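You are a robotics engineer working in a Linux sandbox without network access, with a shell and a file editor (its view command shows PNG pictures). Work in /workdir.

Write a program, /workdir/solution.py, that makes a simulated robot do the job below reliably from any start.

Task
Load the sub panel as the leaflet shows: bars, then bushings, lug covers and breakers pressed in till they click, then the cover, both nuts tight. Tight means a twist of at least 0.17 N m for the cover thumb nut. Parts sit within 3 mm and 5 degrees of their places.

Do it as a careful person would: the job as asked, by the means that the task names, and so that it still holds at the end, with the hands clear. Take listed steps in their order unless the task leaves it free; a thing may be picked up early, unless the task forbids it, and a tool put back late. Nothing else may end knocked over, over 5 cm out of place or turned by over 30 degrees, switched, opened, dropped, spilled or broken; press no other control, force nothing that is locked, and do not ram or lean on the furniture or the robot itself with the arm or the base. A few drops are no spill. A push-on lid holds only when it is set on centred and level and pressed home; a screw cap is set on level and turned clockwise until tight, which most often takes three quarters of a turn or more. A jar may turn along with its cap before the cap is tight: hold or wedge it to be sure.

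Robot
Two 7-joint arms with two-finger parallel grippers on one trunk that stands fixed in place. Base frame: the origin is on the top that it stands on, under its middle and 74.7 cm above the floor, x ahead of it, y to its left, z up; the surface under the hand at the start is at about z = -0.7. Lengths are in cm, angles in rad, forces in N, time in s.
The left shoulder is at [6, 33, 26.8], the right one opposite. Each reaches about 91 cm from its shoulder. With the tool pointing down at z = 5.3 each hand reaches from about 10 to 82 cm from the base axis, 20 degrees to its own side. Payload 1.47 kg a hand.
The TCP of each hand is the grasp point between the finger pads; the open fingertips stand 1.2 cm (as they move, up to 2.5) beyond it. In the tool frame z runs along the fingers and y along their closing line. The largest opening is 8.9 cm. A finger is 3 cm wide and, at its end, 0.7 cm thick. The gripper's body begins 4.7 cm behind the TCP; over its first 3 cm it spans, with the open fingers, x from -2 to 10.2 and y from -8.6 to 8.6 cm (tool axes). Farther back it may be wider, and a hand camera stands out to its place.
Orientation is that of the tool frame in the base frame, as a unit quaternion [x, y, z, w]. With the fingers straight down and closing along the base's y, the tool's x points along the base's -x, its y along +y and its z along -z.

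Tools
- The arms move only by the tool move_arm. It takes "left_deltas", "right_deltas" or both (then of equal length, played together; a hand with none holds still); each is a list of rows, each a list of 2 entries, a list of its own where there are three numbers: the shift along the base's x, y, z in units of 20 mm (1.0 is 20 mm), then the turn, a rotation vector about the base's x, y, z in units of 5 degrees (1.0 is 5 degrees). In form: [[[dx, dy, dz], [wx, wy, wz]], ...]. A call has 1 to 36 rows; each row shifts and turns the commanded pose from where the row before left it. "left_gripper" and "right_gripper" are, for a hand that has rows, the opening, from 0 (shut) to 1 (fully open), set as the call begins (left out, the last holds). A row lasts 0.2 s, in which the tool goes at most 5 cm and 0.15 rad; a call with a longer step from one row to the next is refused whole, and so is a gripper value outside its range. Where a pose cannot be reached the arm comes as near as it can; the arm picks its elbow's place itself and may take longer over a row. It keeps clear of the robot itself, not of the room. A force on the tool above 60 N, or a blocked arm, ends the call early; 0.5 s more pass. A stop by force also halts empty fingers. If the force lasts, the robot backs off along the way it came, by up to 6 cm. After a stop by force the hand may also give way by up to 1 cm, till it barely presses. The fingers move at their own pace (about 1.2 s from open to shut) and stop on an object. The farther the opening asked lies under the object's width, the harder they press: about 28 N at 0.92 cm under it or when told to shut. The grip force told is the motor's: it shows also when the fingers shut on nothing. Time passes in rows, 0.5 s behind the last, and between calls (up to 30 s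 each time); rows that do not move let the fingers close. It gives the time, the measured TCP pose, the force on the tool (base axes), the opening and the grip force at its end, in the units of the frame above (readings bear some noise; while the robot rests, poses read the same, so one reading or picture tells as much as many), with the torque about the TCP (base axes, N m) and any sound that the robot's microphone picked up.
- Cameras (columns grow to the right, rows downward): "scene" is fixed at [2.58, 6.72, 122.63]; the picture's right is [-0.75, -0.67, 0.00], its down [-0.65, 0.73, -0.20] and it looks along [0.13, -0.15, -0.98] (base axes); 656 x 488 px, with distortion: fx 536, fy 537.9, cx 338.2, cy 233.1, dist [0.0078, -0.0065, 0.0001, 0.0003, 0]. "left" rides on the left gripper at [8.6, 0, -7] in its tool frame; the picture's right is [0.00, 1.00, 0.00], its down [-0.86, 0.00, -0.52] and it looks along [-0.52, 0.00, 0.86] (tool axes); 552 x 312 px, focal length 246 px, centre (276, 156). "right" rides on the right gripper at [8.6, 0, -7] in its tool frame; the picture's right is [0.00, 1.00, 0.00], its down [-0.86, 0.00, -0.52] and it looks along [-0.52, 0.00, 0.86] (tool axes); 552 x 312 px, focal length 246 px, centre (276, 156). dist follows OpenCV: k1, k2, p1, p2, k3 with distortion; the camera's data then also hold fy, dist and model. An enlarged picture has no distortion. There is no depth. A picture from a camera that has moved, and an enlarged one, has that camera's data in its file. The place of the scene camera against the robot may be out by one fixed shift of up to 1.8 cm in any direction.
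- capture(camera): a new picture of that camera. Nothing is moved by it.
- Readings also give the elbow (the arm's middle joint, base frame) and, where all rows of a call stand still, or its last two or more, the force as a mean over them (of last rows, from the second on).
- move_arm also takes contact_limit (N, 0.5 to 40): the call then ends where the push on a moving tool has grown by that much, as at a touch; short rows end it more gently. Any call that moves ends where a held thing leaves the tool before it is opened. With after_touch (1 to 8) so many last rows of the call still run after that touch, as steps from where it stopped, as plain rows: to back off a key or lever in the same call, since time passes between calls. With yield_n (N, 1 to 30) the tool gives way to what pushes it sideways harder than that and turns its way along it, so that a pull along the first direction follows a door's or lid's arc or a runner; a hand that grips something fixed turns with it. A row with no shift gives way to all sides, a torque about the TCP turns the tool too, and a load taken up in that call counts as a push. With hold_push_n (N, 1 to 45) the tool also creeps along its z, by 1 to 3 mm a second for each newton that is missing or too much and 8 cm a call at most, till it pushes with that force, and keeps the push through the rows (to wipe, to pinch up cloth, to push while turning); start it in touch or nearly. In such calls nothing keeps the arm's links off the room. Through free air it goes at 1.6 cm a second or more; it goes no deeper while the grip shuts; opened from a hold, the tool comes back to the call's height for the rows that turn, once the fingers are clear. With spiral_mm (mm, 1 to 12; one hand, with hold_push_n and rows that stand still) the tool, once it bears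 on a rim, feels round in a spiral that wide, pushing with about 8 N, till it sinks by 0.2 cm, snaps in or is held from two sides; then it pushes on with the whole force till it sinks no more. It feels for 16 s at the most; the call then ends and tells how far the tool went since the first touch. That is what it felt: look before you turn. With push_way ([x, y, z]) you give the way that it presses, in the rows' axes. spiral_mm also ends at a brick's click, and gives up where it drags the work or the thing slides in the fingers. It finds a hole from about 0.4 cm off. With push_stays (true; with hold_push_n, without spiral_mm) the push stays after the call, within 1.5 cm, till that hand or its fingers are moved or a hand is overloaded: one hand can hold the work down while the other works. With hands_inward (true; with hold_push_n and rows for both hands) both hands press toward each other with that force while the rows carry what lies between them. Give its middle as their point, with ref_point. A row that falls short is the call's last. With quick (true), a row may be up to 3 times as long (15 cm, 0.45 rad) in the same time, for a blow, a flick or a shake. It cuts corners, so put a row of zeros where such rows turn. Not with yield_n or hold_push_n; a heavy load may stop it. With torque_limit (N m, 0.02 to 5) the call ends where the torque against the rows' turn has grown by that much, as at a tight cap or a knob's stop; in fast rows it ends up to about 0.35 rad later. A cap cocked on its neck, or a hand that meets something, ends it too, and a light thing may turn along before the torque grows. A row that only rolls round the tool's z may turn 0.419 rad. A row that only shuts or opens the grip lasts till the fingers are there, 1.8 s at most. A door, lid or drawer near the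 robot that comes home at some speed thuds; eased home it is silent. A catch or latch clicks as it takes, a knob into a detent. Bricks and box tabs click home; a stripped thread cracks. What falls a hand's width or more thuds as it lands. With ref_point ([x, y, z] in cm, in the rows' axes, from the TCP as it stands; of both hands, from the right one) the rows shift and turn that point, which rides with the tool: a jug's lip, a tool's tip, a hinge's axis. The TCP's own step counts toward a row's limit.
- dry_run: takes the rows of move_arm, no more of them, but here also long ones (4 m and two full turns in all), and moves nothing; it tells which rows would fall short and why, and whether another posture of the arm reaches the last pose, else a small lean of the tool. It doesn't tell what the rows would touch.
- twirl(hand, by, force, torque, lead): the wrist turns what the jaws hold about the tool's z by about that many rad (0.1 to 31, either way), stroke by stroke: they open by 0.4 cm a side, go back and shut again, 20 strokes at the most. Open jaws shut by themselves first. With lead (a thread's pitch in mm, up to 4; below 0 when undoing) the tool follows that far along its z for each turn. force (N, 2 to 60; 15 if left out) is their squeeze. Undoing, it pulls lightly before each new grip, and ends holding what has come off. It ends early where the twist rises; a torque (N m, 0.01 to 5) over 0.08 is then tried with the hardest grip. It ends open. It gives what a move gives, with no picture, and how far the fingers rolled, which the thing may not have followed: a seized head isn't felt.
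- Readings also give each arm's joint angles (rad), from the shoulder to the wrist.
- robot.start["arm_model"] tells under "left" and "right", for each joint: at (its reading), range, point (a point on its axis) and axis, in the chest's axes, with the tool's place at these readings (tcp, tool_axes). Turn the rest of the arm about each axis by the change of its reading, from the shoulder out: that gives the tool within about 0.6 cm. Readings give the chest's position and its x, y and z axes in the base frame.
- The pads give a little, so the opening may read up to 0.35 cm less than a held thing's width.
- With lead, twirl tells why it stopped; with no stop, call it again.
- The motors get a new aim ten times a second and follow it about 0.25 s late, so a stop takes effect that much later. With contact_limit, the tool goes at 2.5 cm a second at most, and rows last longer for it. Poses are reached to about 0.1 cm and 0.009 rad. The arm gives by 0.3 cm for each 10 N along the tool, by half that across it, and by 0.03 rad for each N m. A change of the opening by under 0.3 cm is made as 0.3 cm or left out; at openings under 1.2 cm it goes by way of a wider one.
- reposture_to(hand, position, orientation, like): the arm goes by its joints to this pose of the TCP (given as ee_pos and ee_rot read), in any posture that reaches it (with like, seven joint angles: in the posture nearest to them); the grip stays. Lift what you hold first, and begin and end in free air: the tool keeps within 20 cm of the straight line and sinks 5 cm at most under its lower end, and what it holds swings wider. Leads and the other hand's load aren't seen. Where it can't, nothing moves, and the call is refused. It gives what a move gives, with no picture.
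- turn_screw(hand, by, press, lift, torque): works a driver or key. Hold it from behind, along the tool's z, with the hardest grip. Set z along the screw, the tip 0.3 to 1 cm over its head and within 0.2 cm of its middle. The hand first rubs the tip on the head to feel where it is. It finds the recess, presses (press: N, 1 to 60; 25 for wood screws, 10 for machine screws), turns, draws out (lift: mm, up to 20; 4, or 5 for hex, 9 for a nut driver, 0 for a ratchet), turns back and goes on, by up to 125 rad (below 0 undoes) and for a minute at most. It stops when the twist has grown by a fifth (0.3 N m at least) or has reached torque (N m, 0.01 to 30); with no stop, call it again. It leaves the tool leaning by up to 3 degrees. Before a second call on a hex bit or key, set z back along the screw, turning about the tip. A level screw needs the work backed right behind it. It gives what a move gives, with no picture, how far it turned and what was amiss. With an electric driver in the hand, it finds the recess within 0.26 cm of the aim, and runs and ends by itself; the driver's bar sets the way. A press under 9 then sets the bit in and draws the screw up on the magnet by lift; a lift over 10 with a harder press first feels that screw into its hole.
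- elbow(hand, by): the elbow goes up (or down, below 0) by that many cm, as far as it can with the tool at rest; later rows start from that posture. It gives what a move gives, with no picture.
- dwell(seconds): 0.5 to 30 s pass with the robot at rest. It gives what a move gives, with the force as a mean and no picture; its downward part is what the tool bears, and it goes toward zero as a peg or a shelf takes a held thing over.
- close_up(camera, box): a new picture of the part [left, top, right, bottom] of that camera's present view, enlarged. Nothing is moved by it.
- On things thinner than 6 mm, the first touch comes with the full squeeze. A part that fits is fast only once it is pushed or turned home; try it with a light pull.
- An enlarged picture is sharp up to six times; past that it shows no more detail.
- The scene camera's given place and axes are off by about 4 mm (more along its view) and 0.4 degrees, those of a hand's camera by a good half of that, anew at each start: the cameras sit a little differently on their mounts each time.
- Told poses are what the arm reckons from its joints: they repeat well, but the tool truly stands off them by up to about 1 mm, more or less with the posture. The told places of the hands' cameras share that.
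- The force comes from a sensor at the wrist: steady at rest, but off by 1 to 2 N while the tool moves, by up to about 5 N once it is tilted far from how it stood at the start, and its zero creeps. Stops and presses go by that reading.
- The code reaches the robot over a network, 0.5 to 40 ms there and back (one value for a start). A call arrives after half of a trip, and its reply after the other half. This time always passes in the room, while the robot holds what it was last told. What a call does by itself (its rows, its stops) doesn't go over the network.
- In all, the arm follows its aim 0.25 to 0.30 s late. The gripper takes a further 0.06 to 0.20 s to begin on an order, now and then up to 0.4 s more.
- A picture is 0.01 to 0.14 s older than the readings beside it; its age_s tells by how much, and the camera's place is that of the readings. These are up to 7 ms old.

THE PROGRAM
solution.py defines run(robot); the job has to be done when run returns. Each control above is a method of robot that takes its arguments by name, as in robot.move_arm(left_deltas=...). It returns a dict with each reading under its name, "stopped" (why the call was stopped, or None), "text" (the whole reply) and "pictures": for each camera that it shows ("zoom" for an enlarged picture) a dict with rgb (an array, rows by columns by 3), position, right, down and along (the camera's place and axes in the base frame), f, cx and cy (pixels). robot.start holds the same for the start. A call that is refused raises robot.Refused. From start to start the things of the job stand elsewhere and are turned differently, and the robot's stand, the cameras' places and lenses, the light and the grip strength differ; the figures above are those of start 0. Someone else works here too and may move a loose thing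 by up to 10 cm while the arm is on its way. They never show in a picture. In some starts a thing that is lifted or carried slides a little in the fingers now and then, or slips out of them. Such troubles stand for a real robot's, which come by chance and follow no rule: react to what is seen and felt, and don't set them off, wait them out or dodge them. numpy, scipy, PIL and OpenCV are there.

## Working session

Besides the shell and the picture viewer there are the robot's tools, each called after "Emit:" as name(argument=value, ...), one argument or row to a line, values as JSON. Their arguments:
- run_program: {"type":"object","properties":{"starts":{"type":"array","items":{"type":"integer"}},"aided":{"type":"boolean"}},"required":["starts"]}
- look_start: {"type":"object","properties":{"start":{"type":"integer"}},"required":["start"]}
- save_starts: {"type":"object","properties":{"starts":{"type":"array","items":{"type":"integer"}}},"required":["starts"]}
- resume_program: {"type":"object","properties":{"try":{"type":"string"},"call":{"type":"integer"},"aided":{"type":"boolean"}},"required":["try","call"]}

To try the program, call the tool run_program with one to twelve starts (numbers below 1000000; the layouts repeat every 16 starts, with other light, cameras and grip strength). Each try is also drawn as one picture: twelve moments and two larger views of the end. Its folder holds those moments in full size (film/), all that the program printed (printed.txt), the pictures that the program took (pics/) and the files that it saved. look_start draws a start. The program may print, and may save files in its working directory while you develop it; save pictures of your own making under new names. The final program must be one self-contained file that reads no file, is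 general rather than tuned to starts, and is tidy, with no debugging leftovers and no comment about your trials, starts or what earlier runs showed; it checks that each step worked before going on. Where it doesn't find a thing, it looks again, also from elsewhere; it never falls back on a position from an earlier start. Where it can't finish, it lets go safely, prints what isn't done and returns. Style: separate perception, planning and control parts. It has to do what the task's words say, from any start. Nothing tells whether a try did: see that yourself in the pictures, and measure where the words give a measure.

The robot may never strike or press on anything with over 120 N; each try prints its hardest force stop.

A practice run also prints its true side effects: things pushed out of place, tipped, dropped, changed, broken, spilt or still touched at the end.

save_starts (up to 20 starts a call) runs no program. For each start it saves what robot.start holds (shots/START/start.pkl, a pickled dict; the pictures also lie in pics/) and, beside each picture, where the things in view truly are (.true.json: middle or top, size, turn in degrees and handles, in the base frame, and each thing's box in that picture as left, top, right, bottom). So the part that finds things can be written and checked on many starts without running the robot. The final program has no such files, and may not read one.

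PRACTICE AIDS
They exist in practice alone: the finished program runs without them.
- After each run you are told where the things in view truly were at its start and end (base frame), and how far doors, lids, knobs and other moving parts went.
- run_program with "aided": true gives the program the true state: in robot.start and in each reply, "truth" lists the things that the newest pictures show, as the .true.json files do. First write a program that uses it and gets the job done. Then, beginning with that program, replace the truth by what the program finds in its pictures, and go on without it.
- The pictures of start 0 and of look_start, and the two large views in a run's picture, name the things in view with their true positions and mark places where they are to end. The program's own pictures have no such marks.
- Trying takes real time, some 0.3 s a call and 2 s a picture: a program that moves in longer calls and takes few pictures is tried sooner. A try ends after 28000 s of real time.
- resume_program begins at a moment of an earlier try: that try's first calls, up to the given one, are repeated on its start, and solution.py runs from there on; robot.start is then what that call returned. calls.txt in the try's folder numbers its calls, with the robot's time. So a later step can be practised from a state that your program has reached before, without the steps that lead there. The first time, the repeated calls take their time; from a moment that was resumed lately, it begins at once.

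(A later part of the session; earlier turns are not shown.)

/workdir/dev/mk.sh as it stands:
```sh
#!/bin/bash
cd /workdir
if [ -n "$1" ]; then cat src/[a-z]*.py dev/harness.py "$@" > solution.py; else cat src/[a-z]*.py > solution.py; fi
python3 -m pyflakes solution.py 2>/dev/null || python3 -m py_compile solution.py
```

```bash
cd /workdir && dev/mk.sh dev/z1.py; cat dev/t_ex.py dev/drops.py | head -80; (OMP_NUM_THREADS=1 timeout 500 python3 dev/t_ex.py 1 a 0 1 2 3 & OMP_NUM_THREADS=1 timeout 500 python3 dev/t_ex.py 1 b 0 1 2 3; wait) 2>&1 | tail -20
```

```text
from drops import *
import os; WHOLE=os.environ.get('WHOLE'); D=drops(); ims=[]; rng=np.random.default_rng(int(sys.argv[1]))
for i in (map(int,sys.argv[3:]) if sys.argv[3:] else range(int(sys.argv[2]=='b'),len(D),2)):
    d=D[i]
    if not d['close']: continue
    S=d['S']; k=K[d['kind']]; c=np.array(d['truth']['centre']); spot=c+rng.uniform(-1,1,3); t0=time.time(); S.strays=Shape()
    room=S.room().near(spot,40 if WHOLE else 20)
    for j in range(i):
        if D[j]['start']==d['start'] and D[j]['close'] and (i,j)!=(18,14): room+=K[D[j]['kind']].shape.at(load(f'/workdir/data/droppose{j}.pkl'))
    if WHOLE: col=0; DBG=[(0,0,SAME)]; P,s=examine(k,box(5,8.5,(FLOOR,RIM+3)).at(S.panel@shift(10*round(moved(inverse(S.panel),c[None])[0,0]/10))) if d['where']=='panel' else box(15.5,9,(0,4)).at(S.loose(COVER)[0].pose),d['after'],room)
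    else: col=0; DBG=[(0,0,SAME)]; P,s=examine(k,box(2,2,2).at(shift(*spot)),d['close'],room)
    tilt=np.degrees(np.arccos(P[2,2].clip(-1,1))); e=length((P@k.middle)[:3,3]-c); best=max(m for m,_,_ in DBG)
    riv=max([m for m,_,p in DBG if p[:3,2]@P[:3,2]<0.8 or (k.folds==1 and p[:3,0]@P[:3,0]<0.8)]+[0])
    print(i,k.name[:8],d['where'],'OK ' if e<0.4 and abs(tilt-d['truth']['tilt'])<6 else 'BAD','e%.1f tilt %.0f/%d sup %.2f col %.2f m %.2f/%.2f t%.0f'%(e,tilt,d['truth']['tilt'],s,col,best,riv,time.time()-t0),flush=True)
    im=cv2.resize(overlay(d['close'][0],[(k.shape,P)],room,1,0.15)[:,80:472],(235,187),interpolation=cv2.INTER_AREA); cv2.putText(im,str(i),(4,14),0,0.5,(255,255,0),1); ims.append(im)
    if not WHOLE and e<0.4: pickle.dump(P,open(f'/workdir/data/droppose{i}.pkl','wb'))
grid(ims,min(7,len(ims)),sys.argv[2])
from lib import *
def drops():
    out=[]
    for s in (20,28,23,16):
        V=shots(f'051_start{s}')
        for d in load(f'/workdir/runs/051_start{s}/drops.pkl'):
            d=dict(d); 
            for k in ('before','after','wide','close'): d[k]=[V[i] for i in d[k]]
            st=d['state']; d['S']=Scene(st['table'],Shape(**st['top']),st['panel'],Shape(**st['fixtures']),Shape(**st['rest']),Shape(**st['strays']),[Part(K[n],T,x) for n,T,x in st['parts']]); d['start']=s
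            out.append(d)
    return out
def grid(ims,c,name='a'):
    ims=list(ims)
    while len(ims)%c: ims.append(ims[0]*0)
    cv2.imwrite(f'/workdir/pics/{name}.png',np.vstack([np.hstack(ims[k:k+c]) for k in range(0,len(ims),c)])[...,::-1])
Traceback (most recent call last):
  File "/workdir/dev/t_ex.py", line 11, in <module>
    else: col=0; DBG=[(0,0,SAME)]; P,s=examine(k,box(2,2,2).at(shift(*spot)),d['close'],room)
                                       ~~~~~~~^^^^^^^^^^^^^^^^^^^^^^^^^^^^^^^^^^^^^^^^^^^^^^^
  File "/workdir/src/c3_strays.py", line 148, in examine
    return best_of([twin for pose, _, _ in best_of(guesses)[:2] for twin in kind.lookalikes(pose)])[0]
                             ^^^^^^^^^^
ValueError: not enough values to unpack (expected 3, got 2)
Traceback (most recent call last):
  File "/workdir/dev/t_ex.py", line 11, in <module>
    else: col=0; DBG=[(0,0,SAME)]; P,s=examine(k,box(2,2,2).at(shift(*spot)),d['close'],room)
                                       ~~~~~~~^^^^^^^^^^^^^^^^^^^^^^^^^^^^^^^^^^^^^^^^^^^^^^^
  File "/workdir/src/c3_strays.py", line 148, in examine
    return best_of([twin for pose, _, _ in best_of(guesses)[:2] for twin in kind.lookalikes(pose)])[0]
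                             ^^^^^^^^^^
ValueError: not enough values to unpack (expected 3, got 2)
```

```bash
cd /workdir && sed -i 's/for pose, _, _ in best_of(guesses)/for pose, _ in best_of(guesses)/' src/c3_strays.py && (OMP_NUM_THREADS=1 timeout 560 python3 dev/t_ex.py 1 a & OMP_NUM_THREADS=1 timeout 560 python3 dev/t_ex.py 1 b; wait) 2>&1 | awk '{print $1,$2,$4,$5,$6,$7,$8,$9,$10,$11,$NF}' | sort -n | tr '\n' ';'
```

```text
0 thumb table OK e0.2 tilt 1/0 sup 0.82 col t5;1 15 bre panel OK e0.1 tilt 82/82 sup 0.83 t7;2 15 bre table OK e0.1 tilt 90/90 sup 0.64 t7;3 bushing OK e0.1 tilt 179/180 sup 0.68 col 0.00 t5;4 60 bre table OK e0.1 tilt 2/0 sup 0.66 t7;5 lug panel OK e0.1 tilt 89/90 sup 0.77 col t8;6 ground table OK e0.0 tilt 91/90 sup 0.79 col t6;7 20 bre cover OK e0.2 tilt 90/90 sup 0.71 t6;8 30 bre table OK e0.1 tilt 90/90 sup 0.71 t5;9 thumb panel OK e0.1 tilt 0/0 sup 0.77 col t7;10 neutral OK e0.1 tilt 91/90 sup 0.82 col 0.00 t5;11 bushing OK e0.1 tilt 37/37 sup 0.62 col 0.00 t6;12 GFI panel OK e0.1 tilt 113/112 sup 0.86 col t8;13 lug table OK e0.1 tilt 90/90 sup 0.73 col t6;14 bushing OK e0.1 tilt 0/0 sup 0.66 col 0.00 t6;15 ground panel OK e0.0 tilt 180/180 sup 0.60 col t6;16 lug table OK e0.1 tilt 90/90 sup 0.78 col t5;17 neutral OK e0.1 tilt 89/90 sup 0.92 col 0.00 t5;18 thumb table OK e0.0 tilt 91/90 sup 0.79 col t6;19 15 bre panel OK e0.1 tilt 70/72 sup 0.79 t6;20 lug table OK e0.1 tilt 92/90 sup 0.68 col t5;21 20 bre cover OK e0.0 tilt 80/80 sup 0.85 t6;22 bushing OK e0.1 tilt 90/90 sup 0.68 col 0.00 t7;23 thumb panel OK e0.1 tilt 99/98 sup 0.81 col t7;24 15 bre table OK e0.1 tilt 90/90 sup 0.78 t6;25 GFI table OK e0.1 tilt 91/90 sup 0.81 col t6;26 30 bre panel OK e0.1 tilt 81/80 sup 0.84 t7;28 bushing OK e0.2 tilt 89/90 sup 0.65 col 0.00 t6;31 ground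 table OK e0.1 tilt 87/90 sup 0.91 col t4;32 thumb panel OK e0.1 tilt 2/0 sup 0.81 col t6;33 20 bre table OK e0.1 tilt 90/90 sup 0.83 t6;34 lug cover OK e0.1 tilt 91/90 sup 0.80 col t5;35 bushing OK e0.1 tilt 0/0 sup 0.66 col 0.00 t5;36 30 bre panel OK e0.1 tilt 153/154 sup 0.75 t6;37 15 bre table OK e0.2 tilt 90/90 sup 0.78 t4;
```

```bash
cd /workdir && cat src/d_motion.py | sed -n 1,253p | grep -n "def \|^class \|^[A-Z_]* =" ; grep -n "def \|^class " src/c1_vision.py src/c2_table.py; cat dev/t_plan.py
```

```text
5:SWEEP = np.array([1, 1, 1, 1, 0.6, 1, 0.4])     # how much each joint's motion counts
6:PARKED = np.array([-2.7, 0.1, 0, 1.2, 0, 1.85, -0.8])   # turned away from the table
9:class Chain:
12:    def __init__(self, start, name):
30:    def _fill_with_balls(self):
48:    def frames(self, postures, reverse=False):
62:    def tool(self, postures):
65:    def jacobian(self, frames):
73:    def follow(self, postures, poses, steps=5, frozen=()):
89:    def postures_for(self, poses):
112:    def slack(self, postures):
116:    def balls(self, postures):
120:    def self_clearance(self, balls):
125:    def awkwardness(self, postures):
136:class Space:
139:    def __init__(self, chain, obstacles, other_balls, other_radii):
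143:    def _from_other_arm(self, points, radii):
150:    def link_clearance(self, postures):
159:    def clearance(self, postures, cargo):
169:    def tracks(self, paths, near=None):
194:    def _stepping_stones(self, start, goal, cargo, margin, scatter):
210:    def route(self, start, goal, cargo, margin=2.5):
214:        def is_clear(a, b):
244:def looking(eye, target, rolls=range(0, 360, 30)):
src/c1_vision.py:5:class Lens:
src/c1_vision.py:8:    def __init__(self):
src/c1_vision.py:13:    def contrast(self):
src/c1_vision.py:16:    def learn_colours(self, views):
src/c1_vision.py:28:class View:
src/c1_vision.py:31:    def __init__(self, shot, lens, tool, opening, posture=None):
src/c1_vision.py:40:    def camera(self):
src/c1_vision.py:44:    def eye(self):
src/c1_vision.py:48:    def smooth(self):
src/c1_vision.py:52:    def grain(self):
src/c1_vision.py:57:    def edge_field(self):
src/c1_vision.py:63:    def blurred_edges(self, width):
src/c1_vision.py:66:    def project(self, points):
src/c1_vision.py:71:    def rays(self, pixels):
src/c1_vision.py:75:    def on_level(self, pixels, height):
src/c1_vision.py:80:    def scale(self, point):
src/c1_vision.py:84:    def frames(self, pixels, border=3):
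src/c1_vision.py:87:    def sees(self, points, blockers=Shape()):
src/c1_vision.py:92:    def colours(self, points):
src/c1_vision.py:95:    def covered(self, shape):
src/c1_vision.py:106:    def bare_colour(self):
src/c1_vision.py:113:    def clutter(self):
src/c1_vision.py:122:    def likeness(self, points, paint):
src/c1_vision.py:136:def tint(rgb):
src/c1_vision.py:142:def sample(image, pixels):
src/c1_vision.py:148:def edge_normals(view, points, tangents):
src/c1_vision.py:156:def visible_edges(view, shape, pose, blockers, spacing):
src/c1_vision.py:163:def nearest_edges(view, pixels, normals, reach):
src/c1_vision.py:178:def edge_equations(view, pose, points, tangents, reach):
src/c1_vision.py:192:def robust_step(slopes, misses, weights, reach, drift, leeway):
src/c1_vision.py:202:def fit(shape, pose, views, leeway, blockers=Shape(), reach=0.4, spacing=0.3, frame=SAME):
src/c1_vision.py:226:def edge_evidence(shape, poses, views, blockers=Shape(), blur=0.15, spacing=0.5):
src/c1_vision.py:242:def search(shape, pose, views, scatter, blockers=Shape(), blur=0.3, spacing=0.5, frame=SAME):
src/c1_vision.py:256:def pad_edges(view):
src/c1_vision.py:263:def calibrate(pose, stations):
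src/c1_vision.py:279:    def equations(view, owner, edges, reach, station=None):
src/c2_table.py:5:class TableMap:
src/c2_table.py:8:    def __init__(self, views, table, area, cell):
src/c2_table.py:14:    def places(self, height):
src/c2_table.py:19:    def slice(self, height):
src/c2_table.py:38:    def matches(self, shape, height, known=Shape(), count=1):
src/c2_table.py:70:    def boxes(self, mask, heights):
src/c2_table.py:80:    def table_top(self):
src/c2_table.py:84:    def unexplained(self, known, top):
src/c2_table.py:92:def showing(views, point, count, beyond=10):
src/c2_table.py:98:def find_panel(chart):
src/c2_table.py:113:def find_leaflet(chart, known):
src/c2_table.py:122:def find_cover(chart, known):
src/c2_table.py:135:def paint_match(kind, pose, views, blockers):
src/c2_table.py:150:def leeway_of(kind, pose):
src/c2_table.py:157:def merits(kind, poses, views, blockers):
src/c2_table.py:159:    def evidence(pose, view):
src/c2_table.py:168:def judge(kind, pose, views, blockers, trust=0.0, doubt=0.0):
src/c2_table.py:184:def sightings(chart, kinds, known):
src/c2_table.py:207:def find_parts(chart, kinds, known):
src/c2_table.py:221:def recognise(kind, pose, view, blockers):
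src/c2_table.py:237:def pinpoint(kind, pose, views, blockers):
src/c2_table.py:243:def shows_at(kind, pose, view, blockers):
src/c2_table.py:249:def find_in_hand(kind, pose, view, blockers):
from lib import *
cal=load('/workdir/data/cal.pkl')
NAME={'neutral bar':'silver neutral bar','ground bar':'copper ground bar','60 A breaker':'black double breaker','30 A breaker':'gray double breaker','20 A breaker':'gray single breaker','15 A breaker':'black single breaker','GFI breaker':'white single breaker','bushing':'black cable bushing','lug cover':'yellow lug cover','thumb nut':'cover thumb nut','cover':'gray panel cover'}
K={s.kind.name:s.kind for s in SEATS}
st0=load('/workdir/shots/0/start.pkl')
class R: start=st0
def scene_of(s):
    sc=load(f'/workdir/data/scene{s}.pkl'); P=sc['P']
    L=load(f'/workdir/data/survey{s}.pkl')
    tr=list({(t['name'],tuple(t['centre'])):t for p in L for t in p['st'].get('truth',[])}.values())
    S=Scene(P[2,3],box((-8,76),(P[1,3]-75,P[1,3]+75),500),P,LEAFLET.at(sc['L']))
    for t in tr:
        if t['name'] not in NAME.values(): continue
        k=K[[n for n in NAME if NAME[n]==t['name']][0]]
        c=[T for n,T in sc['parts'] if n==k.name and length((T@k.middle)[:2,3]-t['centre'][:2])<1.5]
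        if c and (t['tilt']==90 or k is COVER): T=c[0]
        else: T=shift(*t['centre'][:2],P[2,3])@turn('z',heading(c[0]) if c else t['yaw'])@k.lying(ON_SIDE if t['tilt']==90 else SAME)
        S.parts.append(Part(k,T))
        if k is COVER: S.rest=box(14,7.5,(-3,-0.1)).at(T)
    return S
if __name__=='__main__':
  for s in map(int,sys.argv[1:]):
    S=scene_of(s); rig=Rig(R); pl=Planner(list(rig.hands.values()),S); out=[]; t0=time.time()
    for seat in SEATS:
        c=S.loose(seat.kind)
        if not c: out.append('?'); continue
        part=c[0]; txt=seat.kind.name[:3].replace(' ','')+':'
        try:
            for i in range(4 if seat.kind is COVER else 0):
                ps=[p for p in S.loose(NUT) if pl.hemmed_in(p)]
                if not ps: break
                m=pl.move(ps,SEATS[-2],1); txt+='<nut %s w%.0f %.0f to %s>'%(m.hand.name[0],m.grip.width,m.cost-m.onward,m.leave.pose[:2,3].round(1)); m.part.pose=S.settled(NUT,m.leave.pose)
            for i in range(4):
                m=pl.move(c,seat); part=m.part; tilt=np.degrees(np.arccos(-(m.take.pose@m.grip.tool)[2,2].clip(-1,1)))
                txt+='%s%s%.0f '%(m.hand.name[0].upper(),'' if m.seats and part.kind is not COVER else '(w%.0ft%.0f)'%(m.grip.width,tilt),m.cost-m.onward)
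                part.pose=S.settled(part.kind,m.leave.pose)
                if m.seats: break
        except Trouble as e: txt+='!!'+str(e)[:14]
        part.pose=S.panel@seat.pose; part.seated=True; out.append(txt.strip())
    print(s,'y%.0f'%S.panel[1,3],'t%.0f'%(time.time()-t0),'|'.join(out),flush=True)
```

```bash
cd /workdir && dev/mk.sh dev/z1.py
```

```text
(no output)
```

Emit:
run_program(
  starts=[43,44,45,46,47,33,41,42,53],
  aided=true,
)

```text
start 43: the program ran to its end; ended at 2114 s after 1499 calls; force stops 0; side effects: none; picture: runs/053_start43/film.png
truly, at the start (base frame, cm): silver neutral bar middle [46.4, -56.4, 0.4], turned 10.0 degrees; copper ground bar middle [22.8, -39.3, 0.4], turned 160.0 degrees; gray panel cover middle [26.1, 16.2, 2.3], turned 174.0 degrees; black double breaker middle [12.6, -23.1, 2.1], turned 13.0 degrees; gray single breaker middle [37.7, -46.7, 0.9], turned 27.0 degrees; black single breaker middle [25.2, -48.1, 0.9], turned -55.0 degrees; gray double breaker middle [41.3, -32.9, 2.1], turned -119.0 degrees; white single breaker middle [19.8, -67.0, 0.9], turned -65.0 degrees; black single breaker middle [38.7, -63.7, 0.9], turned 104.0 degrees; yellow lug cover middle [47.3, -2.3, 0.7], turned 103.0 degrees; cover thumb nut middle [40.9, -5.9, 0.4], turned -119.0 degrees; black cable bushing middle [39.9, -0.1, 0.8], turned 123.0 degrees; yellow lug cover middle [49.3, -18.1, 0.7], turned -58.0 degrees; cover thumb nut middle [57.5, 6.0, 0.4], turned 70.0 degrees; leaflet middle [64.0, -23.5, 12.9], turned -94.0 degrees; panel cover rest middle [28.6, 17.3, 0.3], turned -87.0 degrees
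truly, at the end (base frame, cm): gray panel cover middle [28.4, -17.1, 9.8], turned 86.0 degrees; black double breaker middle [28.9, -9.5, 7.5], turned -93.0 degrees; gray single breaker middle [28.7, -13.3, 7.5], turned -94.0 degrees; black single breaker middle [27.8, -26.0, 7.5], turned -94.0 degrees; gray double breaker middle [28.3, -19.7, 7.5], turned -94.0 degrees; white single breaker middle [28.0, -23.4, 7.6], turned -94.0 degrees; black single breaker middle [28.5, -15.9, 7.5], turned -94.0 degrees; yellow lug cover middle [31.9, -4.5, 4.6], turned 87.0 degrees; cover thumb nut middle [20.5, -30.2, 9.6], turned -148.0 degrees; black cable bushing middle [24.6, -29.5, 2.1], turned 121.0 degrees; yellow lug cover middle [26.7, -4.2, 4.6], turned -94.0 degrees; cover thumb nut middle [36.4, -4.0, 9.6], turned 39.0 degrees
Looking again: the 20 A breaker could not be lifted.
Looking again: the part slipped out of the fingers.
Looking again: the part slipped out of the fingers.
Looking again: the part slipped out of the fingers.
Looking again: the part slipped out of the fingers.
The panel is loaded and both nuts are tight.

start 44: the program ran to its end; ended at 1907 s after 1273 calls; force stops 0; side effects: none; picture: runs/053_start44/film.png
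truly, at the start (base frame, cm): silver neutral bar middle [30.8, -56.8, 0.1], turned -28.0 degrees; copper ground bar middle [48.6, -38.8, 0.1], turned 92.0 degrees; gray panel cover middle [47.7, 37.4, 1.7], turned -5.0 degrees; black double breaker middle [19.4, -32.3, 1.8], turned -117.0 degrees; gray single breaker middle [9.1, -12.6, 0.6], turned 87.0 degrees; black single breaker middle [36.2, -29.5, 0.6], turned 14.0 degrees; gray double breaker middle [14.2, -1.9, 1.8], turned -28.0 degrees; white single breaker middle [45.4, -11.8, 0.6], turned -56.0 degrees; black cable bushing middle [50.8, -3.3, 0.5], turned 69.0 degrees; yellow lug cover middle [45.1, -1.2, 0.4], turned -62.0 degrees; cover thumb nut middle [32.5, 9.7, 0.1], turned 179.0 degrees; black cable bushing middle [15.2, 7.0, 0.5], turned -119.0 degrees; yellow lug cover middle [20.2, 20.0, 0.4], turned 102.0 degrees; cover thumb nut middle [47.4, 8.3, 0.1], turned 81.0 degrees; leaflet middle [64.8, -15.5, 12.6], turned -97.0 degrees
truly, at the end (base frame, cm): copper ground bar middle [23.5, -6.5, 4.6], turned 83.0 degrees; gray panel cover middle [29.7, -7.3, 9.5], turned -97.0 degrees; black double breaker middle [30.7, 0.4, 7.1], turned -97.0 degrees; gray single breaker middle [30.2, -3.4, 7.2], turned -97.0 degrees; black single breaker middle [29.9, -5.9, 7.2], turned -96.0 degrees; gray double breaker middle [29.5, -9.7, 7.2], turned -97.0 degrees; white single breaker middle [29.1, -13.5, 7.2], turned -96.0 degrees; black single breaker middle [28.8, -16.0, 7.2], turned -96.0 degrees; black cable bushing middle [31.4, -20.0, 1.8], turned -59.0 degrees; yellow lug cover middle [33.8, 5.3, 4.3], turned 174.0 degrees; cover thumb nut middle [21.2, -19.9, 9.3], turned -93.0 degrees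; cover thumb nut middle [38.4, 5.5, 9.3], turned 52.0 degrees
Looking again: the lug cover seems to lie on another face.
The panel is loaded and both nuts are tight.

start 45: the program ran to its end; ended at 911 s after 669 calls; force stops 0; side effects: none; picture: runs/053_start45/film.png
truly, at the start (base frame, cm): silver neutral bar middle [43.9, -63.7, -0.1], turned 20.0 degrees; copper ground bar middle [46.6, -48.1, -0.1], turned -83.0 degrees; gray panel cover middle [36.5, 15.6, 1.8], turned -99.0 degrees; black double breaker middle [55.5, -54.2, 1.6], turned -135.0 degrees; gray single breaker middle [7.4, -48.7, 0.4], turned -41.0 degrees; black single breaker middle [10.4, -60.1, 0.4], turned 164.0 degrees; gray double breaker middle [26.7, -45.5, 1.6], turned 106.0 degrees; white single breaker middle [37.7, -53.8, 0.4], turned -162.0 degrees; black single breaker middle [22.9, -62.4, 0.4], turned -124.0 degrees; black cable bushing middle [15.1, -8.8, 0.3], turned 63.0 degrees; yellow lug cover middle [50.3, 2.0, 0.2], turned -22.0 degrees; cover thumb nut middle [48.2, -23.3, -0.1], turned -81.0 degrees; black cable bushing middle [15.9, -24.3, 0.3], turned -40.0 degrees; yellow lug cover middle [39.7, -40.7, 0.2], turned 42.0 degrees; cover thumb nut middle [45.9, -7.7, -0.1], turned 56.0 degrees; panel cover rest middle [42.4, 10.5, -0.2], turned -94.0 degrees
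truly, at the end (base frame, cm): silver neutral bar middle [35.9, -24.2, 4.4], turned -92.0 degrees; copper ground bar middle [23.3, -23.6, 4.4], turned -92.0 degrees; gray panel cover middle [36.5, 15.6, 1.8], turned -99.0 degrees; black double breaker middle [29.9, -16.2, 6.9], turned -92.0 degrees; gray single breaker middle [40.7, -74.8, 2.4], turned 169.0 degrees; black single breaker middle [10.4, -60.1, 0.4], turned 164.0 degrees; gray double breaker middle [26.7, -45.5, 1.6], turned 106.0 degrees; white single breaker middle [37.7, -53.8, 0.4], turned -162.0 degrees; black single breaker middle [22.9, -62.4, 0.4], turned -124.0 degrees; black cable bushing middle [26.1, -36.3, 1.6], turned -142.0 degrees; yellow lug cover middle [32.7, -11.2, 4.1], turned -3.0 degrees; cover thumb nut middle [48.2, -23.3, -0.1], turned -81.0 degrees; black cable bushing middle [32.1, -36.6, 1.6], turned 42.0 degrees; yellow lug cover middle [27.5, -11.0, 4.1], turned -2.0 degrees; cover thumb nut middle [45.9, -7.7, -0.1], turned 56.0 degrees
Looking again: the part slipped out of the fingers.
Looking again: the part slipped out of the fingers.
Stopped, because the part slipped out of the fingers. Not fitted: 20 A breaker, 15 A breaker, 30 A breaker, GFI breaker, 15 A breaker, cover, thumb nut, thumb nut.

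start 46: the program ran to its end; ended at 1733 s after 1177 calls; force stops 0; side effects: none; picture: runs/053_start46/film.png
truly, at the start (base frame, cm): silver neutral bar middle [22.7, -8.9, 0.1], turned -30.0 degrees; copper ground bar middle [56.0, -17.6, 0.1], turned -131.0 degrees; gray panel cover middle [26.6, 56.2, 1.8], turned 20.0 degrees; black double breaker middle [21.6, -22.4, 1.8], turned 41.0 degrees; gray single breaker middle [35.0, -31.3, 0.5], turned -42.0 degrees; black single breaker middle [43.5, -23.3, 0.5], turned 36.0 degrees; gray double breaker middle [37.9, -9.9, 1.8], turned 113.0 degrees; white single breaker middle [9.2, 14.2, 0.5], turned -161.0 degrees; black single breaker middle [46.0, 0.0, 0.5], turned 77.0 degrees; black cable bushing middle [17.5, 20.4, 0.4], turned 66.0 degrees; yellow lug cover middle [37.9, 29.7, 0.3], turned 128.0 degrees; cover thumb nut middle [28.9, 35.4, 0.0], turned -36.0 degrees; black cable bushing middle [42.6, 24.0, 0.4], turned -120.0 degrees; yellow lug cover middle [45.7, 16.6, 0.3], turned 132.0 degrees; cover thumb nut middle [49.6, 11.2, 0.0], turned -51.0 degrees; leaflet middle [64.1, 12.3, 12.5], turned -97.0 degrees
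truly, at the end (base frame, cm): silver neutral bar middle [35.4, 12.4, 4.6], turned 84.0 degrees; copper ground bar middle [22.9, 13.7, 4.6], turned 85.0 degrees; gray panel cover middle [29.2, 12.9, 9.5], turned -96.0 degrees; black double breaker middle [29.9, 20.6, 7.1], turned -95.0 degrees; gray single breaker middle [29.5, 16.8, 7.1], turned -95.0 degrees; black single breaker middle [29.3, 14.3, 7.1], turned -96.0 degrees; gray double breaker middle [28.9, 10.5, 7.1], turned -95.0 degrees; white single breaker middle [28.6, 6.7, 7.1], turned -95.0 degrees; black single breaker middle [28.3, 4.2, 7.1], turned -95.0 degrees; yellow lug cover middle [27.8, 26.0, 4.2], turned 175.0 degrees; cover thumb nut middle [20.8, 0.2, 9.2], turned 136.0 degrees; black cable bushing middle [31.0, 0.2, 1.7], turned -39.0 degrees; yellow lug cover middle [33.0, 25.5, 4.2], turned 85.0 degrees; cover thumb nut middle [37.5, 25.9, 9.2], turned 131.0 degrees
The panel is loaded and both nuts are tight.

start 47: the program ran to its end; ended at 2038 s after 1350 calls; force stops 3, the hardest at 93 N; side effects: none; picture: runs/053_start47/film.png
truly, at the start (base frame, cm): silver neutral bar middle [52.9, -9.3, 0.4], turned 155.0 degrees; copper ground bar middle [41.1, -4.8, 0.4], turned 113.0 degrees; gray panel cover middle [20.2, 65.7, 2.0], turned -7.0 degrees; black double breaker middle [2.4, 12.6, 2.1], turned 73.0 degrees; gray single breaker middle [24.5, -29.8, 0.8], turned 170.0 degrees; black single breaker middle [16.2, -10.1, 0.8], turned -133.0 degrees; white single breaker middle [42.9, -21.7, 0.8], turned -171.0 degrees; black single breaker middle [42.1, 16.0, 0.8], turned 43.0 degrees; black cable bushing middle [37.0, 29.6, 0.7], turned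 143.0 degrees; yellow lug cover middle [41.9, 36.1, 0.6], turned -128.0 degrees; cover thumb nut middle [35.3, 35.6, 0.3], turned -149.0 degrees; black cable bushing middle [36.5, 44.6, 0.7], turned 91.0 degrees; yellow lug cover middle [42.3, 41.9, 0.6], turned -1.0 degrees; cover thumb nut middle [18.2, 42.9, 0.3], turned -165.0 degrees; panel cover rest middle [27.1, 58.6, 0.3], turned -67.0 degrees; leaflet middle [60.1, 23.0, 12.8], turned -81.0 degrees
truly, at the end (base frame, cm): gray panel cover middle [25.9, 19.4, 9.8], turned -85.0 degrees; black double breaker middle [25.1, 27.0, 7.4], turned -84.0 degrees; gray single breaker middle [25.5, 23.2, 7.4], turned -85.0 degrees; black single breaker middle [25.7, 20.7, 7.4], turned -85.0 degrees; gray double breaker middle [26.1, 16.9, 7.4], turned -84.0 degrees; white single breaker middle [26.5, 13.1, 7.4], turned -85.0 degrees; black single breaker middle [26.7, 10.5, 7.4], turned -85.0 degrees; black cable bushing middle [24.1, 6.6, 2.0], turned -139.0 degrees; yellow lug cover middle [22.0, 31.9, 4.5], turned -175.0 degrees; cover thumb nut middle [20.1, 5.2, 9.5], turned 126.0 degrees; black cable bushing middle [30.1, 7.1, 2.0], turned -120.0 degrees; yellow lug cover middle [27.2, 32.4, 4.5], turned -175.0 degrees; cover thumb nut middle [31.6, 33.6, 9.5], turned -60.0 degrees
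Looking again: the part slipped out of the fingers.
The panel is loaded and both nuts are tight.

start 33: the program ran to its end; ended at 2288 s after 1492 calls; force stops 0; side effects: none; picture: runs/053_start33/film.png
truly, at the start (base frame, cm): silver neutral bar middle [59.6, -41.2, 0.6], turned 49.0 degrees; copper ground bar middle [41.8, -19.8, 0.6], turned -65.0 degrees; gray panel cover middle [38.6, 32.6, 2.4], turned -14.0 degrees; black double breaker middle [23.4, -36.0, 2.3], turned 97.0 degrees; gray single breaker middle [1.2, -16.0, 1.0], turned -129.0 degrees; black single breaker middle [38.2, -51.9, 1.0], turned 85.0 degrees; gray double breaker middle [41.3, -6.4, 2.3], turned -146.0 degrees; white single breaker middle [39.6, -32.7, 1.0], turned 99.0 degrees; black single breaker middle [16.4, -49.5, 1.0], turned 128.0 degrees; black cable bushing middle [29.5, 14.9, 0.9], turned -60.0 degrees; yellow lug cover middle [18.4, -3.4, 0.8], turned 69.0 degrees; cover thumb nut middle [24.2, 17.3, 0.5], turned -101.0 degrees; black cable bushing middle [36.4, 13.8, 0.9], turned 15.0 degrees; yellow lug cover middle [10.3, 2.8, 0.8], turned 9.0 degrees; cover thumb nut middle [46.4, 11.4, 0.5], turned -20.0 degrees; leaflet middle [63.2, -11.3, 13.0], turned -96.0 degrees
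truly, at the end (base frame, cm): silver neutral bar middle [34.9, -8.4, 5.1], turned 86.0 degrees; copper ground bar middle [22.3, -7.5, 5.1], turned 86.0 degrees; gray panel cover middle [28.7, -8.0, 10.0], turned 86.0 degrees; black double breaker middle [29.3, -0.3, 7.6], turned -95.0 degrees; gray single breaker middle [29.0, -4.1, 7.6], turned -94.0 degrees; black single breaker middle [28.8, -6.7, 7.6], turned -94.0 degrees; gray double breaker middle [28.5, -10.4, 7.6], turned -94.0 degrees; white single breaker middle [28.2, -14.2, 7.6], turned -94.0 degrees; black single breaker middle [28.0, -16.8, 7.6], turned -95.0 degrees; black cable bushing middle [24.7, -20.2, 2.2], turned -3.0 degrees; cover thumb nut middle [20.5, -20.9, 9.7], turned 80.0 degrees; black cable bushing middle [30.7, -20.7, 2.2], turned -139.0 degrees; cover thumb nut middle [36.8, 5.1, 9.7], turned -88.0 degrees
Looking again: the lug cover is not where it was.
Looking again: the part slipped out of the fingers.
Trying again: no clear way for the arm.
Trying again: no clear way for the arm.
Trying again: the 30 A breaker does not click in.
The panel is loaded and both nuts are tight.

start 41: the program ran to its end; ended at 1959 s after 1416 calls; force stops 0; side effects: wj cover rest was pushed out of place; picture: runs/053_start41/film.png
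truly, at the start (base frame, cm): silver neutral bar middle [32.8, -4.8, 0.6], turned 40.0 degrees; copper ground bar middle [47.9, 2.8, 0.6], turned 105.0 degrees; gray panel cover middle [36.8, 55.9, 2.2], turned -132.0 degrees; black double breaker middle [46.1, -17.6, 2.3], turned 68.0 degrees; gray single breaker middle [17.2, -22.5, 1.0], turned -62.0 degrees; black single breaker middle [13.7, 3.8, 1.0], turned 48.0 degrees; gray double breaker middle [16.1, -8.6, 2.3], turned -3.0 degrees; white single breaker middle [28.8, -27.9, 1.0], turned -98.0 degrees; black single breaker middle [61.9, -18.2, 1.0], turned -142.0 degrees; black cable bushing middle [37.6, 16.3, 0.9], turned 159.0 degrees; yellow lug cover middle [41.6, 22.2, 0.8], turned -4.0 degrees; cover thumb nut middle [43.1, 33.2, 0.5], turned -24.0 degrees; black cable bushing middle [12.1, 17.3, 0.9], turned -99.0 degrees; yellow lug cover middle [42.8, 15.7, 0.8], turned -113.0 degrees; cover thumb nut middle [42.2, 1.2, 0.5], turned 83.0 degrees; leaflet middle [61.4, 14.9, 13.0], turned -80.0 degrees
truly, at the end (base frame, cm): silver neutral bar middle [32.6, 13.4, 5.1], turned 96.0 degrees; copper ground bar middle [20.1, 12.1, 5.1], turned -84.0 degrees; gray panel cover middle [26.4, 12.8, 10.0], turned -84.0 degrees; black double breaker middle [25.5, 20.3, 7.6], turned -84.0 degrees; gray single breaker middle [26.0, 16.5, 7.6], turned -84.0 degrees; black single breaker middle [27.3, 3.9, 7.6], turned -84.0 degrees; gray double breaker middle [26.6, 10.2, 7.6], turned -84.0 degrees; white single breaker middle [27.0, 6.4, 7.6], turned -84.0 degrees; black single breaker middle [26.2, 14.0, 7.6], turned -83.0 degrees; black cable bushing middle [24.7, -0.1, 2.2], turned -108.0 degrees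; yellow lug cover middle [22.4, 25.2, 4.7], turned -84.0 degrees; cover thumb nut middle [42.9, 34.0, 0.5], turned -18.0 degrees; yellow lug cover middle [27.6, 25.7, 4.7], turned -173.0 degrees; cover thumb nut middle [32.0, 27.0, 9.7], turned 90.0 degrees
Looking again: the part slipped out of the fingers.
Looking again: the part slipped out of the fingers.
Looking again: the part slipped out of the fingers.
Looking again: the fingers did not get to the cover.
Stopped, because no hand can get hold of the thumb nut. Not fitted: thumb nut.

start 42: the program ran to its end; ended at 595 s after 547 calls; force stops 0; side effects: none; picture: runs/053_start42/film.png
truly, at the start (base frame, cm): silver neutral bar middle [47.2, -25.0, 0.1], turned -34.0 degrees; copper ground bar middle [1.1, -19.8, 0.1], turned 55.0 degrees; gray panel cover middle [40.0, 34.4, 2.0], turned -4.0 degrees; black double breaker middle [34.2, -21.2, 1.8], turned -168.0 degrees; black single breaker middle [21.9, -30.1, 2.6], turned -107.0 degrees; gray double breaker middle [22.1, -44.8, 1.8], turned -41.0 degrees; white single breaker middle [52.1, -38.6, 0.5], turned 139.0 degrees; black single breaker middle [40.4, -44.9, 0.5], turned -133.0 degrees; black cable bushing middle [45.1, 16.9, 0.4], turned 164.0 degrees; cover thumb nut middle [46.1, 2.3, 0.0], turned -176.0 degrees; cover thumb nut middle [43.5, 7.6, 0.0], turned 63.0 degrees; leaflet middle [66.0, 1.4, 12.6], turned -93.0 degrees; panel cover rest middle [44.8, 31.7, 0.0], turned -107.0 degrees
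truly, at the end (base frame, cm): silver neutral bar middle [36.9, 1.1, 4.6], turned 85.0 degrees; copper ground bar middle [1.1, -19.8, 0.1], turned 55.0 degrees; gray panel cover middle [40.0, 34.4, 2.0], turned -4.0 degrees; black double breaker middle [34.2, -21.2, 1.8], turned -168.0 degrees; gray single breaker middle [16.0, -6.9, 0.5], turned -9.0 degrees; black single breaker middle [21.9, -30.1, 2.6], turned -107.0 degrees; gray double breaker middle [22.1, -44.8, 1.8], turned -41.0 degrees; white single breaker middle [52.1, -38.6, 0.5], turned 139.0 degrees; black single breaker middle [40.4, -44.9, 0.5], turned -133.0 degrees; black cable bushing middle [45.1, 16.9, 0.4], turned 164.0 degrees; yellow lug cover middle [15.6, 1.2, 0.3], turned 139.0 degrees; cover thumb nut middle [46.1, 2.3, 0.0], turned -176.0 degrees; black cable bushing middle [8.9, 12.6, 0.4], turned -150.0 degrees; cover thumb nut middle [43.5, 7.6, 0.0], turned 63.0 degrees
Stopped, because no hand can get hold of the ground bar. Not fitted: ground bar, bushing, bushing, lug cover, lug cover, 60 A breaker, 20 A breaker, 15 A breaker, 30 A breaker, GFI breaker, 15 A breaker, cover, thumb nut, thumb nut.

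start 53: the program ran to its end; ended at 958 s after 671 calls; force stops 0; side effects: none; picture: runs/053_start53/film.png
truly, at the start (base frame, cm): silver neutral bar middle [36.3, -20.5, -0.1], turned 9.0 degrees; copper ground bar middle [55.8, -14.8, -0.1], turned 165.0 degrees; gray panel cover middle [48.1, 57.6, 1.8], turned 11.0 degrees; black double breaker middle [34.4, -8.5, 1.6], turned -26.0 degrees; gray single breaker middle [6.3, -10.6, 0.4], turned -147.0 degrees; black single breaker middle [18.8, -6.2, 0.4], turned 21.0 degrees; gray double breaker middle [23.3, -17.9, 1.6], turned -142.0 degrees; white single breaker middle [51.7, -26.1, 0.4], turned 105.0 degrees; black single breaker middle [20.2, -34.0, 0.4], turned -162.0 degrees; black cable bushing middle [43.4, 17.3, 0.3], turned -51.0 degrees; yellow lug cover middle [10.5, 15.0, 0.2], turned 12.0 degrees; cover thumb nut middle [15.5, 29.2, -0.1], turned -15.0 degrees; black cable bushing middle [38.4, 31.4, 0.3], turned -89.0 degrees; yellow lug cover middle [50.3, 29.5, 0.2], turned 146.0 degrees; cover thumb nut middle [42.5, 25.0, -0.1], turned -24.0 degrees; leaflet middle [66.4, 16.5, 12.4], turned -90.0 degrees
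truly, at the end (base frame, cm): silver neutral bar middle [37.1, 13.5, 4.4], turned 87.0 degrees; copper ground bar middle [24.5, 14.3, 4.4], turned 87.0 degrees; gray panel cover middle [48.1, 57.6, 1.8], turned 11.0 degrees; black double breaker middle [35.2, -14.6, 1.6], turned -22.0 degrees; gray single breaker middle [6.3, -10.6, 0.4], turned -147.0 degrees; black single breaker middle [18.8, -6.2, 0.4], turned 21.0 degrees; gray double breaker middle [23.3, -17.9, 1.6], turned -142.0 degrees; white single breaker middle [51.7, -26.1, 0.4], turned 105.0 degrees; black single breaker middle [20.2, -34.0, 0.4], turned -162.0 degrees; black cable bushing middle [33.2, 1.2, 1.6], turned 44.0 degrees; yellow lug cover middle [28.9, 26.8, 4.1], turned 87.0 degrees; cover thumb nut middle [15.5, 29.2, -0.1], turned -15.0 degrees; black cable bushing middle [27.2, 1.5, 1.6], turned -90.0 degrees; yellow lug cover middle [34.0, 26.6, 4.1], turned -3.0 degrees; cover thumb nut middle [42.5, 25.0, -0.1], turned -24.0 degrees
Looking again: the fingers did not get to the 60 A breaker.
Trying again: the 60 A breaker lies otherwise than was thought.
Trying again: the 60 A breaker lies otherwise than was thought.
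Trying again: the 60 A breaker lies otherwise than was thought.
Trying again: the 60 A breaker lies otherwise than was thought.
Trying again: the 60 A breaker lies otherwise than was thought.
Trying again: the 60 A breaker lies otherwise than was thought.
Trying again: the 60 A breaker lies otherwise than was thought.
Trying again: the 60 A breaker lies otherwise than was thought.
Trying again: the 60 A breaker lies otherwise than was thought.
Trying again: the 60 A breaker lies otherwise than was thought.
Trying again: the 60 A breaker lies otherwise than was thought.
Trying again: the 60 A breaker lies otherwise than was thought.
Trying again: the 60 A breaker lies otherwise than was thought.
Stopped, because the 60 A breaker could not be seated. Not fitted: 60 A breaker, 20 A breaker, 15 A breaker, 30 A breaker, GFI breaker, 15 A breaker, cover, thumb nut, thumb nut.
```

```bash
cd /workdir; grep -n -B3 -A7 '^\*\*' runs/053_start53/trace.txt | cut -c1-210 | head -40; echo; grep -n -B3 -A7 '^\*\*' runs/053_start45/trace.txt | cut -c1-230 | head -40
```

```text
31-  shows True [0.01 0.08 0.01] 0.99 s113 [('[-0.1 0.0 -0.0]', 0)]
32-60 A breaker right to [38 -14]up1 from [34.5 -8.6 1.5] up-0.0 w7.6 tilt45 cost11 c422 t707
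33-  seen [0.13 0.06 -0.08] [-0 -0 -1] s114  [0.00 -0.00 0.01]0.48
34:** Looking again: the fingers did not get to the 60 A breaker. c435 s116
35-  search [32.6 -5.9 10.5]
36-  review [33 -6] c461 t739 gone [] new ['60 A breaker[35.4 -14.7 1.6]up0.0'] missing [] strays 8
37-  spot [35 -15 2] [2] c474 s132+4 t757 [35.3 -14.7 1.7] tilt90 sup0.68 [('e breaker', 90)]
38-60 A breaker right to [38 -14]up1 from [35.3 -14.7 1.7] up0.0 w7.6 tilt45 cost15 c474 t759
39-  seen [-0.12 0.11 -0.18] [0 0 -1] s136 AS 30 A breaker
40:** Trying again: the 60 A breaker lies otherwise than was thought. c479 s137
41-60 A breaker left to [20 60]up1 from [23.4 -18.0 1.5] up0.0 w7.6 tilt30 cost24 c479 t769
42-  seen [-0.05 0.10 0.14] [0 -0 0] s137 AS 30 A breaker
43:** Trying again: the 60 A breaker lies otherwise than was thought. c490 s138
44-60 A breaker right to [38 -14]up1 from [35.1 -14.6 1.5] up0.0 w7.6 tilt45 cost15 c490 t786
45-  seen [-0.01 0.09 0.02] [0 -0 0] s138 AS 30 A breaker
46:** Trying again: the 60 A breaker lies otherwise than was thought. c505 s139
47-60 A breaker left to [20 60]up1 from [23.4 -17.9 1.6] up0.0 w7.6 tilt30 cost25 c505 t803
48-  seen [0.01 0.02 -0.01] [0 0 -0] s139 AS 30 A breaker
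49:** Trying again: the 60 A breaker lies otherwise than was thought. c520 s140
50-60 A breaker right to [38 -14]up1 from [35.2 -14.5 1.6] up0.0 w7.6 tilt45 cost15 c520 t822
51-  seen [-0.06 -0.02 -0.01] [0 -0 0] s140 AS 30 A breaker
52:** Trying again: the 60 A breaker lies otherwise than was thought. c535 s141
53-60 A breaker left to [20 60]up1 from [23.4 -17.8 1.6] up0.0 w7.6 tilt30 cost25 c535 t840
54-  seen [-0.01 -0.03 0.04] [0 0 -0] s141 AS 30 A breaker
55:** Trying again: the 60 A breaker lies otherwise than was thought. c550 s142
56-60 A breaker right to [38 -14]up1 from [35.1 -14.5 1.5] up0.0 w7.6 tilt45 cost15 c550 t860
57-  seen [0.03 0.02 -0.00] [0 -0 -0] s142 AS 30 A breaker
58:** Trying again: the 60 A breaker lies otherwise than was thought. c565 s143
59-60 A breaker left to [20 60]up1 from [23.4 -17.9 1.6] up0.0 w7.6 tilt30 cost25 c565 t879
60-  seen [-0.02 0.01 -0.02] [0 0 0] s143 AS 30 A breaker
61:** Trying again: the 60 A breaker lies otherwise than was thought. c580 s144
62-60 A breaker right to [38 -14]up1 from [35.1 -14.5 1.5] up0.0 w7.6 tilt45 cost15 c580 t897
63-  seen [0.02 -0.04 0.02] [-0 -0 0] s144 AS 30 A breaker
64:** Trying again: the 60 A breaker lies otherwise than was thought. c595 s145
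65-60 A breaker left to [20 60]up1 from [23.3 -17.9 1.6] up0.0 w7.6 tilt30 cost25 c595 t916
66-  seen [0.02 0.00 -0.02] [0 -0 -0] s145 AS 30 A breaker
67:** Trying again: the 60 A breaker lies otherwise than was thought. c610 s146
68-60 A breaker right to [38 -14]up1 from [35.2 -14.5 1.6] up0.0 w7.6 tilt45 cost15 c610 t936
69-  seen [-0.04 0.05 -0.00] [0 -0 0] s146 AS 30 A breaker
70:** Trying again: the 60 A breaker lies otherwise than was thought. c625 s147

11-  shows True [0.00 -0.02 0.01] 0.98 s81 [('[0.1 0.1 0.1]', 0)]
12-bushing right SEAT from [15.0 -8.8 0.2] up1.0 w2.9 tilt0 cost15 c194 t392
13-  seen [0.10 0.11 -0.03] [0 0 -0] s82  [0.02 -0.03 0.02]0.69 [0.00 -0.00 0.01]0.71 [-0.06 0.02 0.00]0.89
14:** Looking again: the part slipped out of the fingers. c212 s86
15-  search [22.2 -7.3 12.1]
16-  review [22 -7] c234 t425 gone [] new ['bushing[11.4 -18.6 0.4]up-1.0'] missing [] strays 7
17-  spot [11 -19 0] [2] c245 s102+4 t441 [11.4 -18.5 0.4] tilt180 sup0.76 [('e bushing', 180)]
18-bushing right SEAT from [15.8 -24.3 0.3] up1.0 w2.9 tilt0 cost26 c245 t441
19-  seen [0.04 0.06 -0.09] [0 -0 0] s106  [-0.01 -0.01 -0.03]0.77 [-0.00 -0.00 -0.00]0.78 [0.00 0.00 0.00]0.00
20-  inhand [0.01 0.00 -0.00] [0.0 -0.0 0.0] 0.83 s110 panel [0.02 0.04 0.04] 0.79
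21-    [-0.06,0.06>0.09] 0.08/3 0.08/3 0.08/3 0.08/5 | 0.07/8 0.07/13 -0.07/20(6)! -0.07/-3(7) -0.07/1 -0.07/4 -0.07/0
--
49-  seen [0.03 -0.02 -0.20] [-0 -0 -0] s149  [0.02 -0.01 0.07]0.82 [0.02 -0.01 0.02]0.73 [-0.01 0.08 0.00]0.88
50-20 A breaker right SEAT from [38.0 -70.0 2.4] up1.0 w4.4 tilt0 cost11 c635 t1026
51-  seen [0.11 0.04 -0.19] [-0 -0 -0] s153  [-0.01 -0.03 0.06]0.89 [-0.00 0.00 0.05]0.88 [0.01 -0.06 0.00]0.89
52:** Looking again: the part slipped out of the fingers. c654 s157
53-  search [38.1 -70.1 8.2]
54:** Stopped, because the part slipped out of the fingers. Not fitted: 20 A breaker, 15 A breaker, 30 A breaker, GFI breaker, 15 A breaker, cover, thumb nut, thumb nut. c655 s157
55-end c669 t1063 sim911
```

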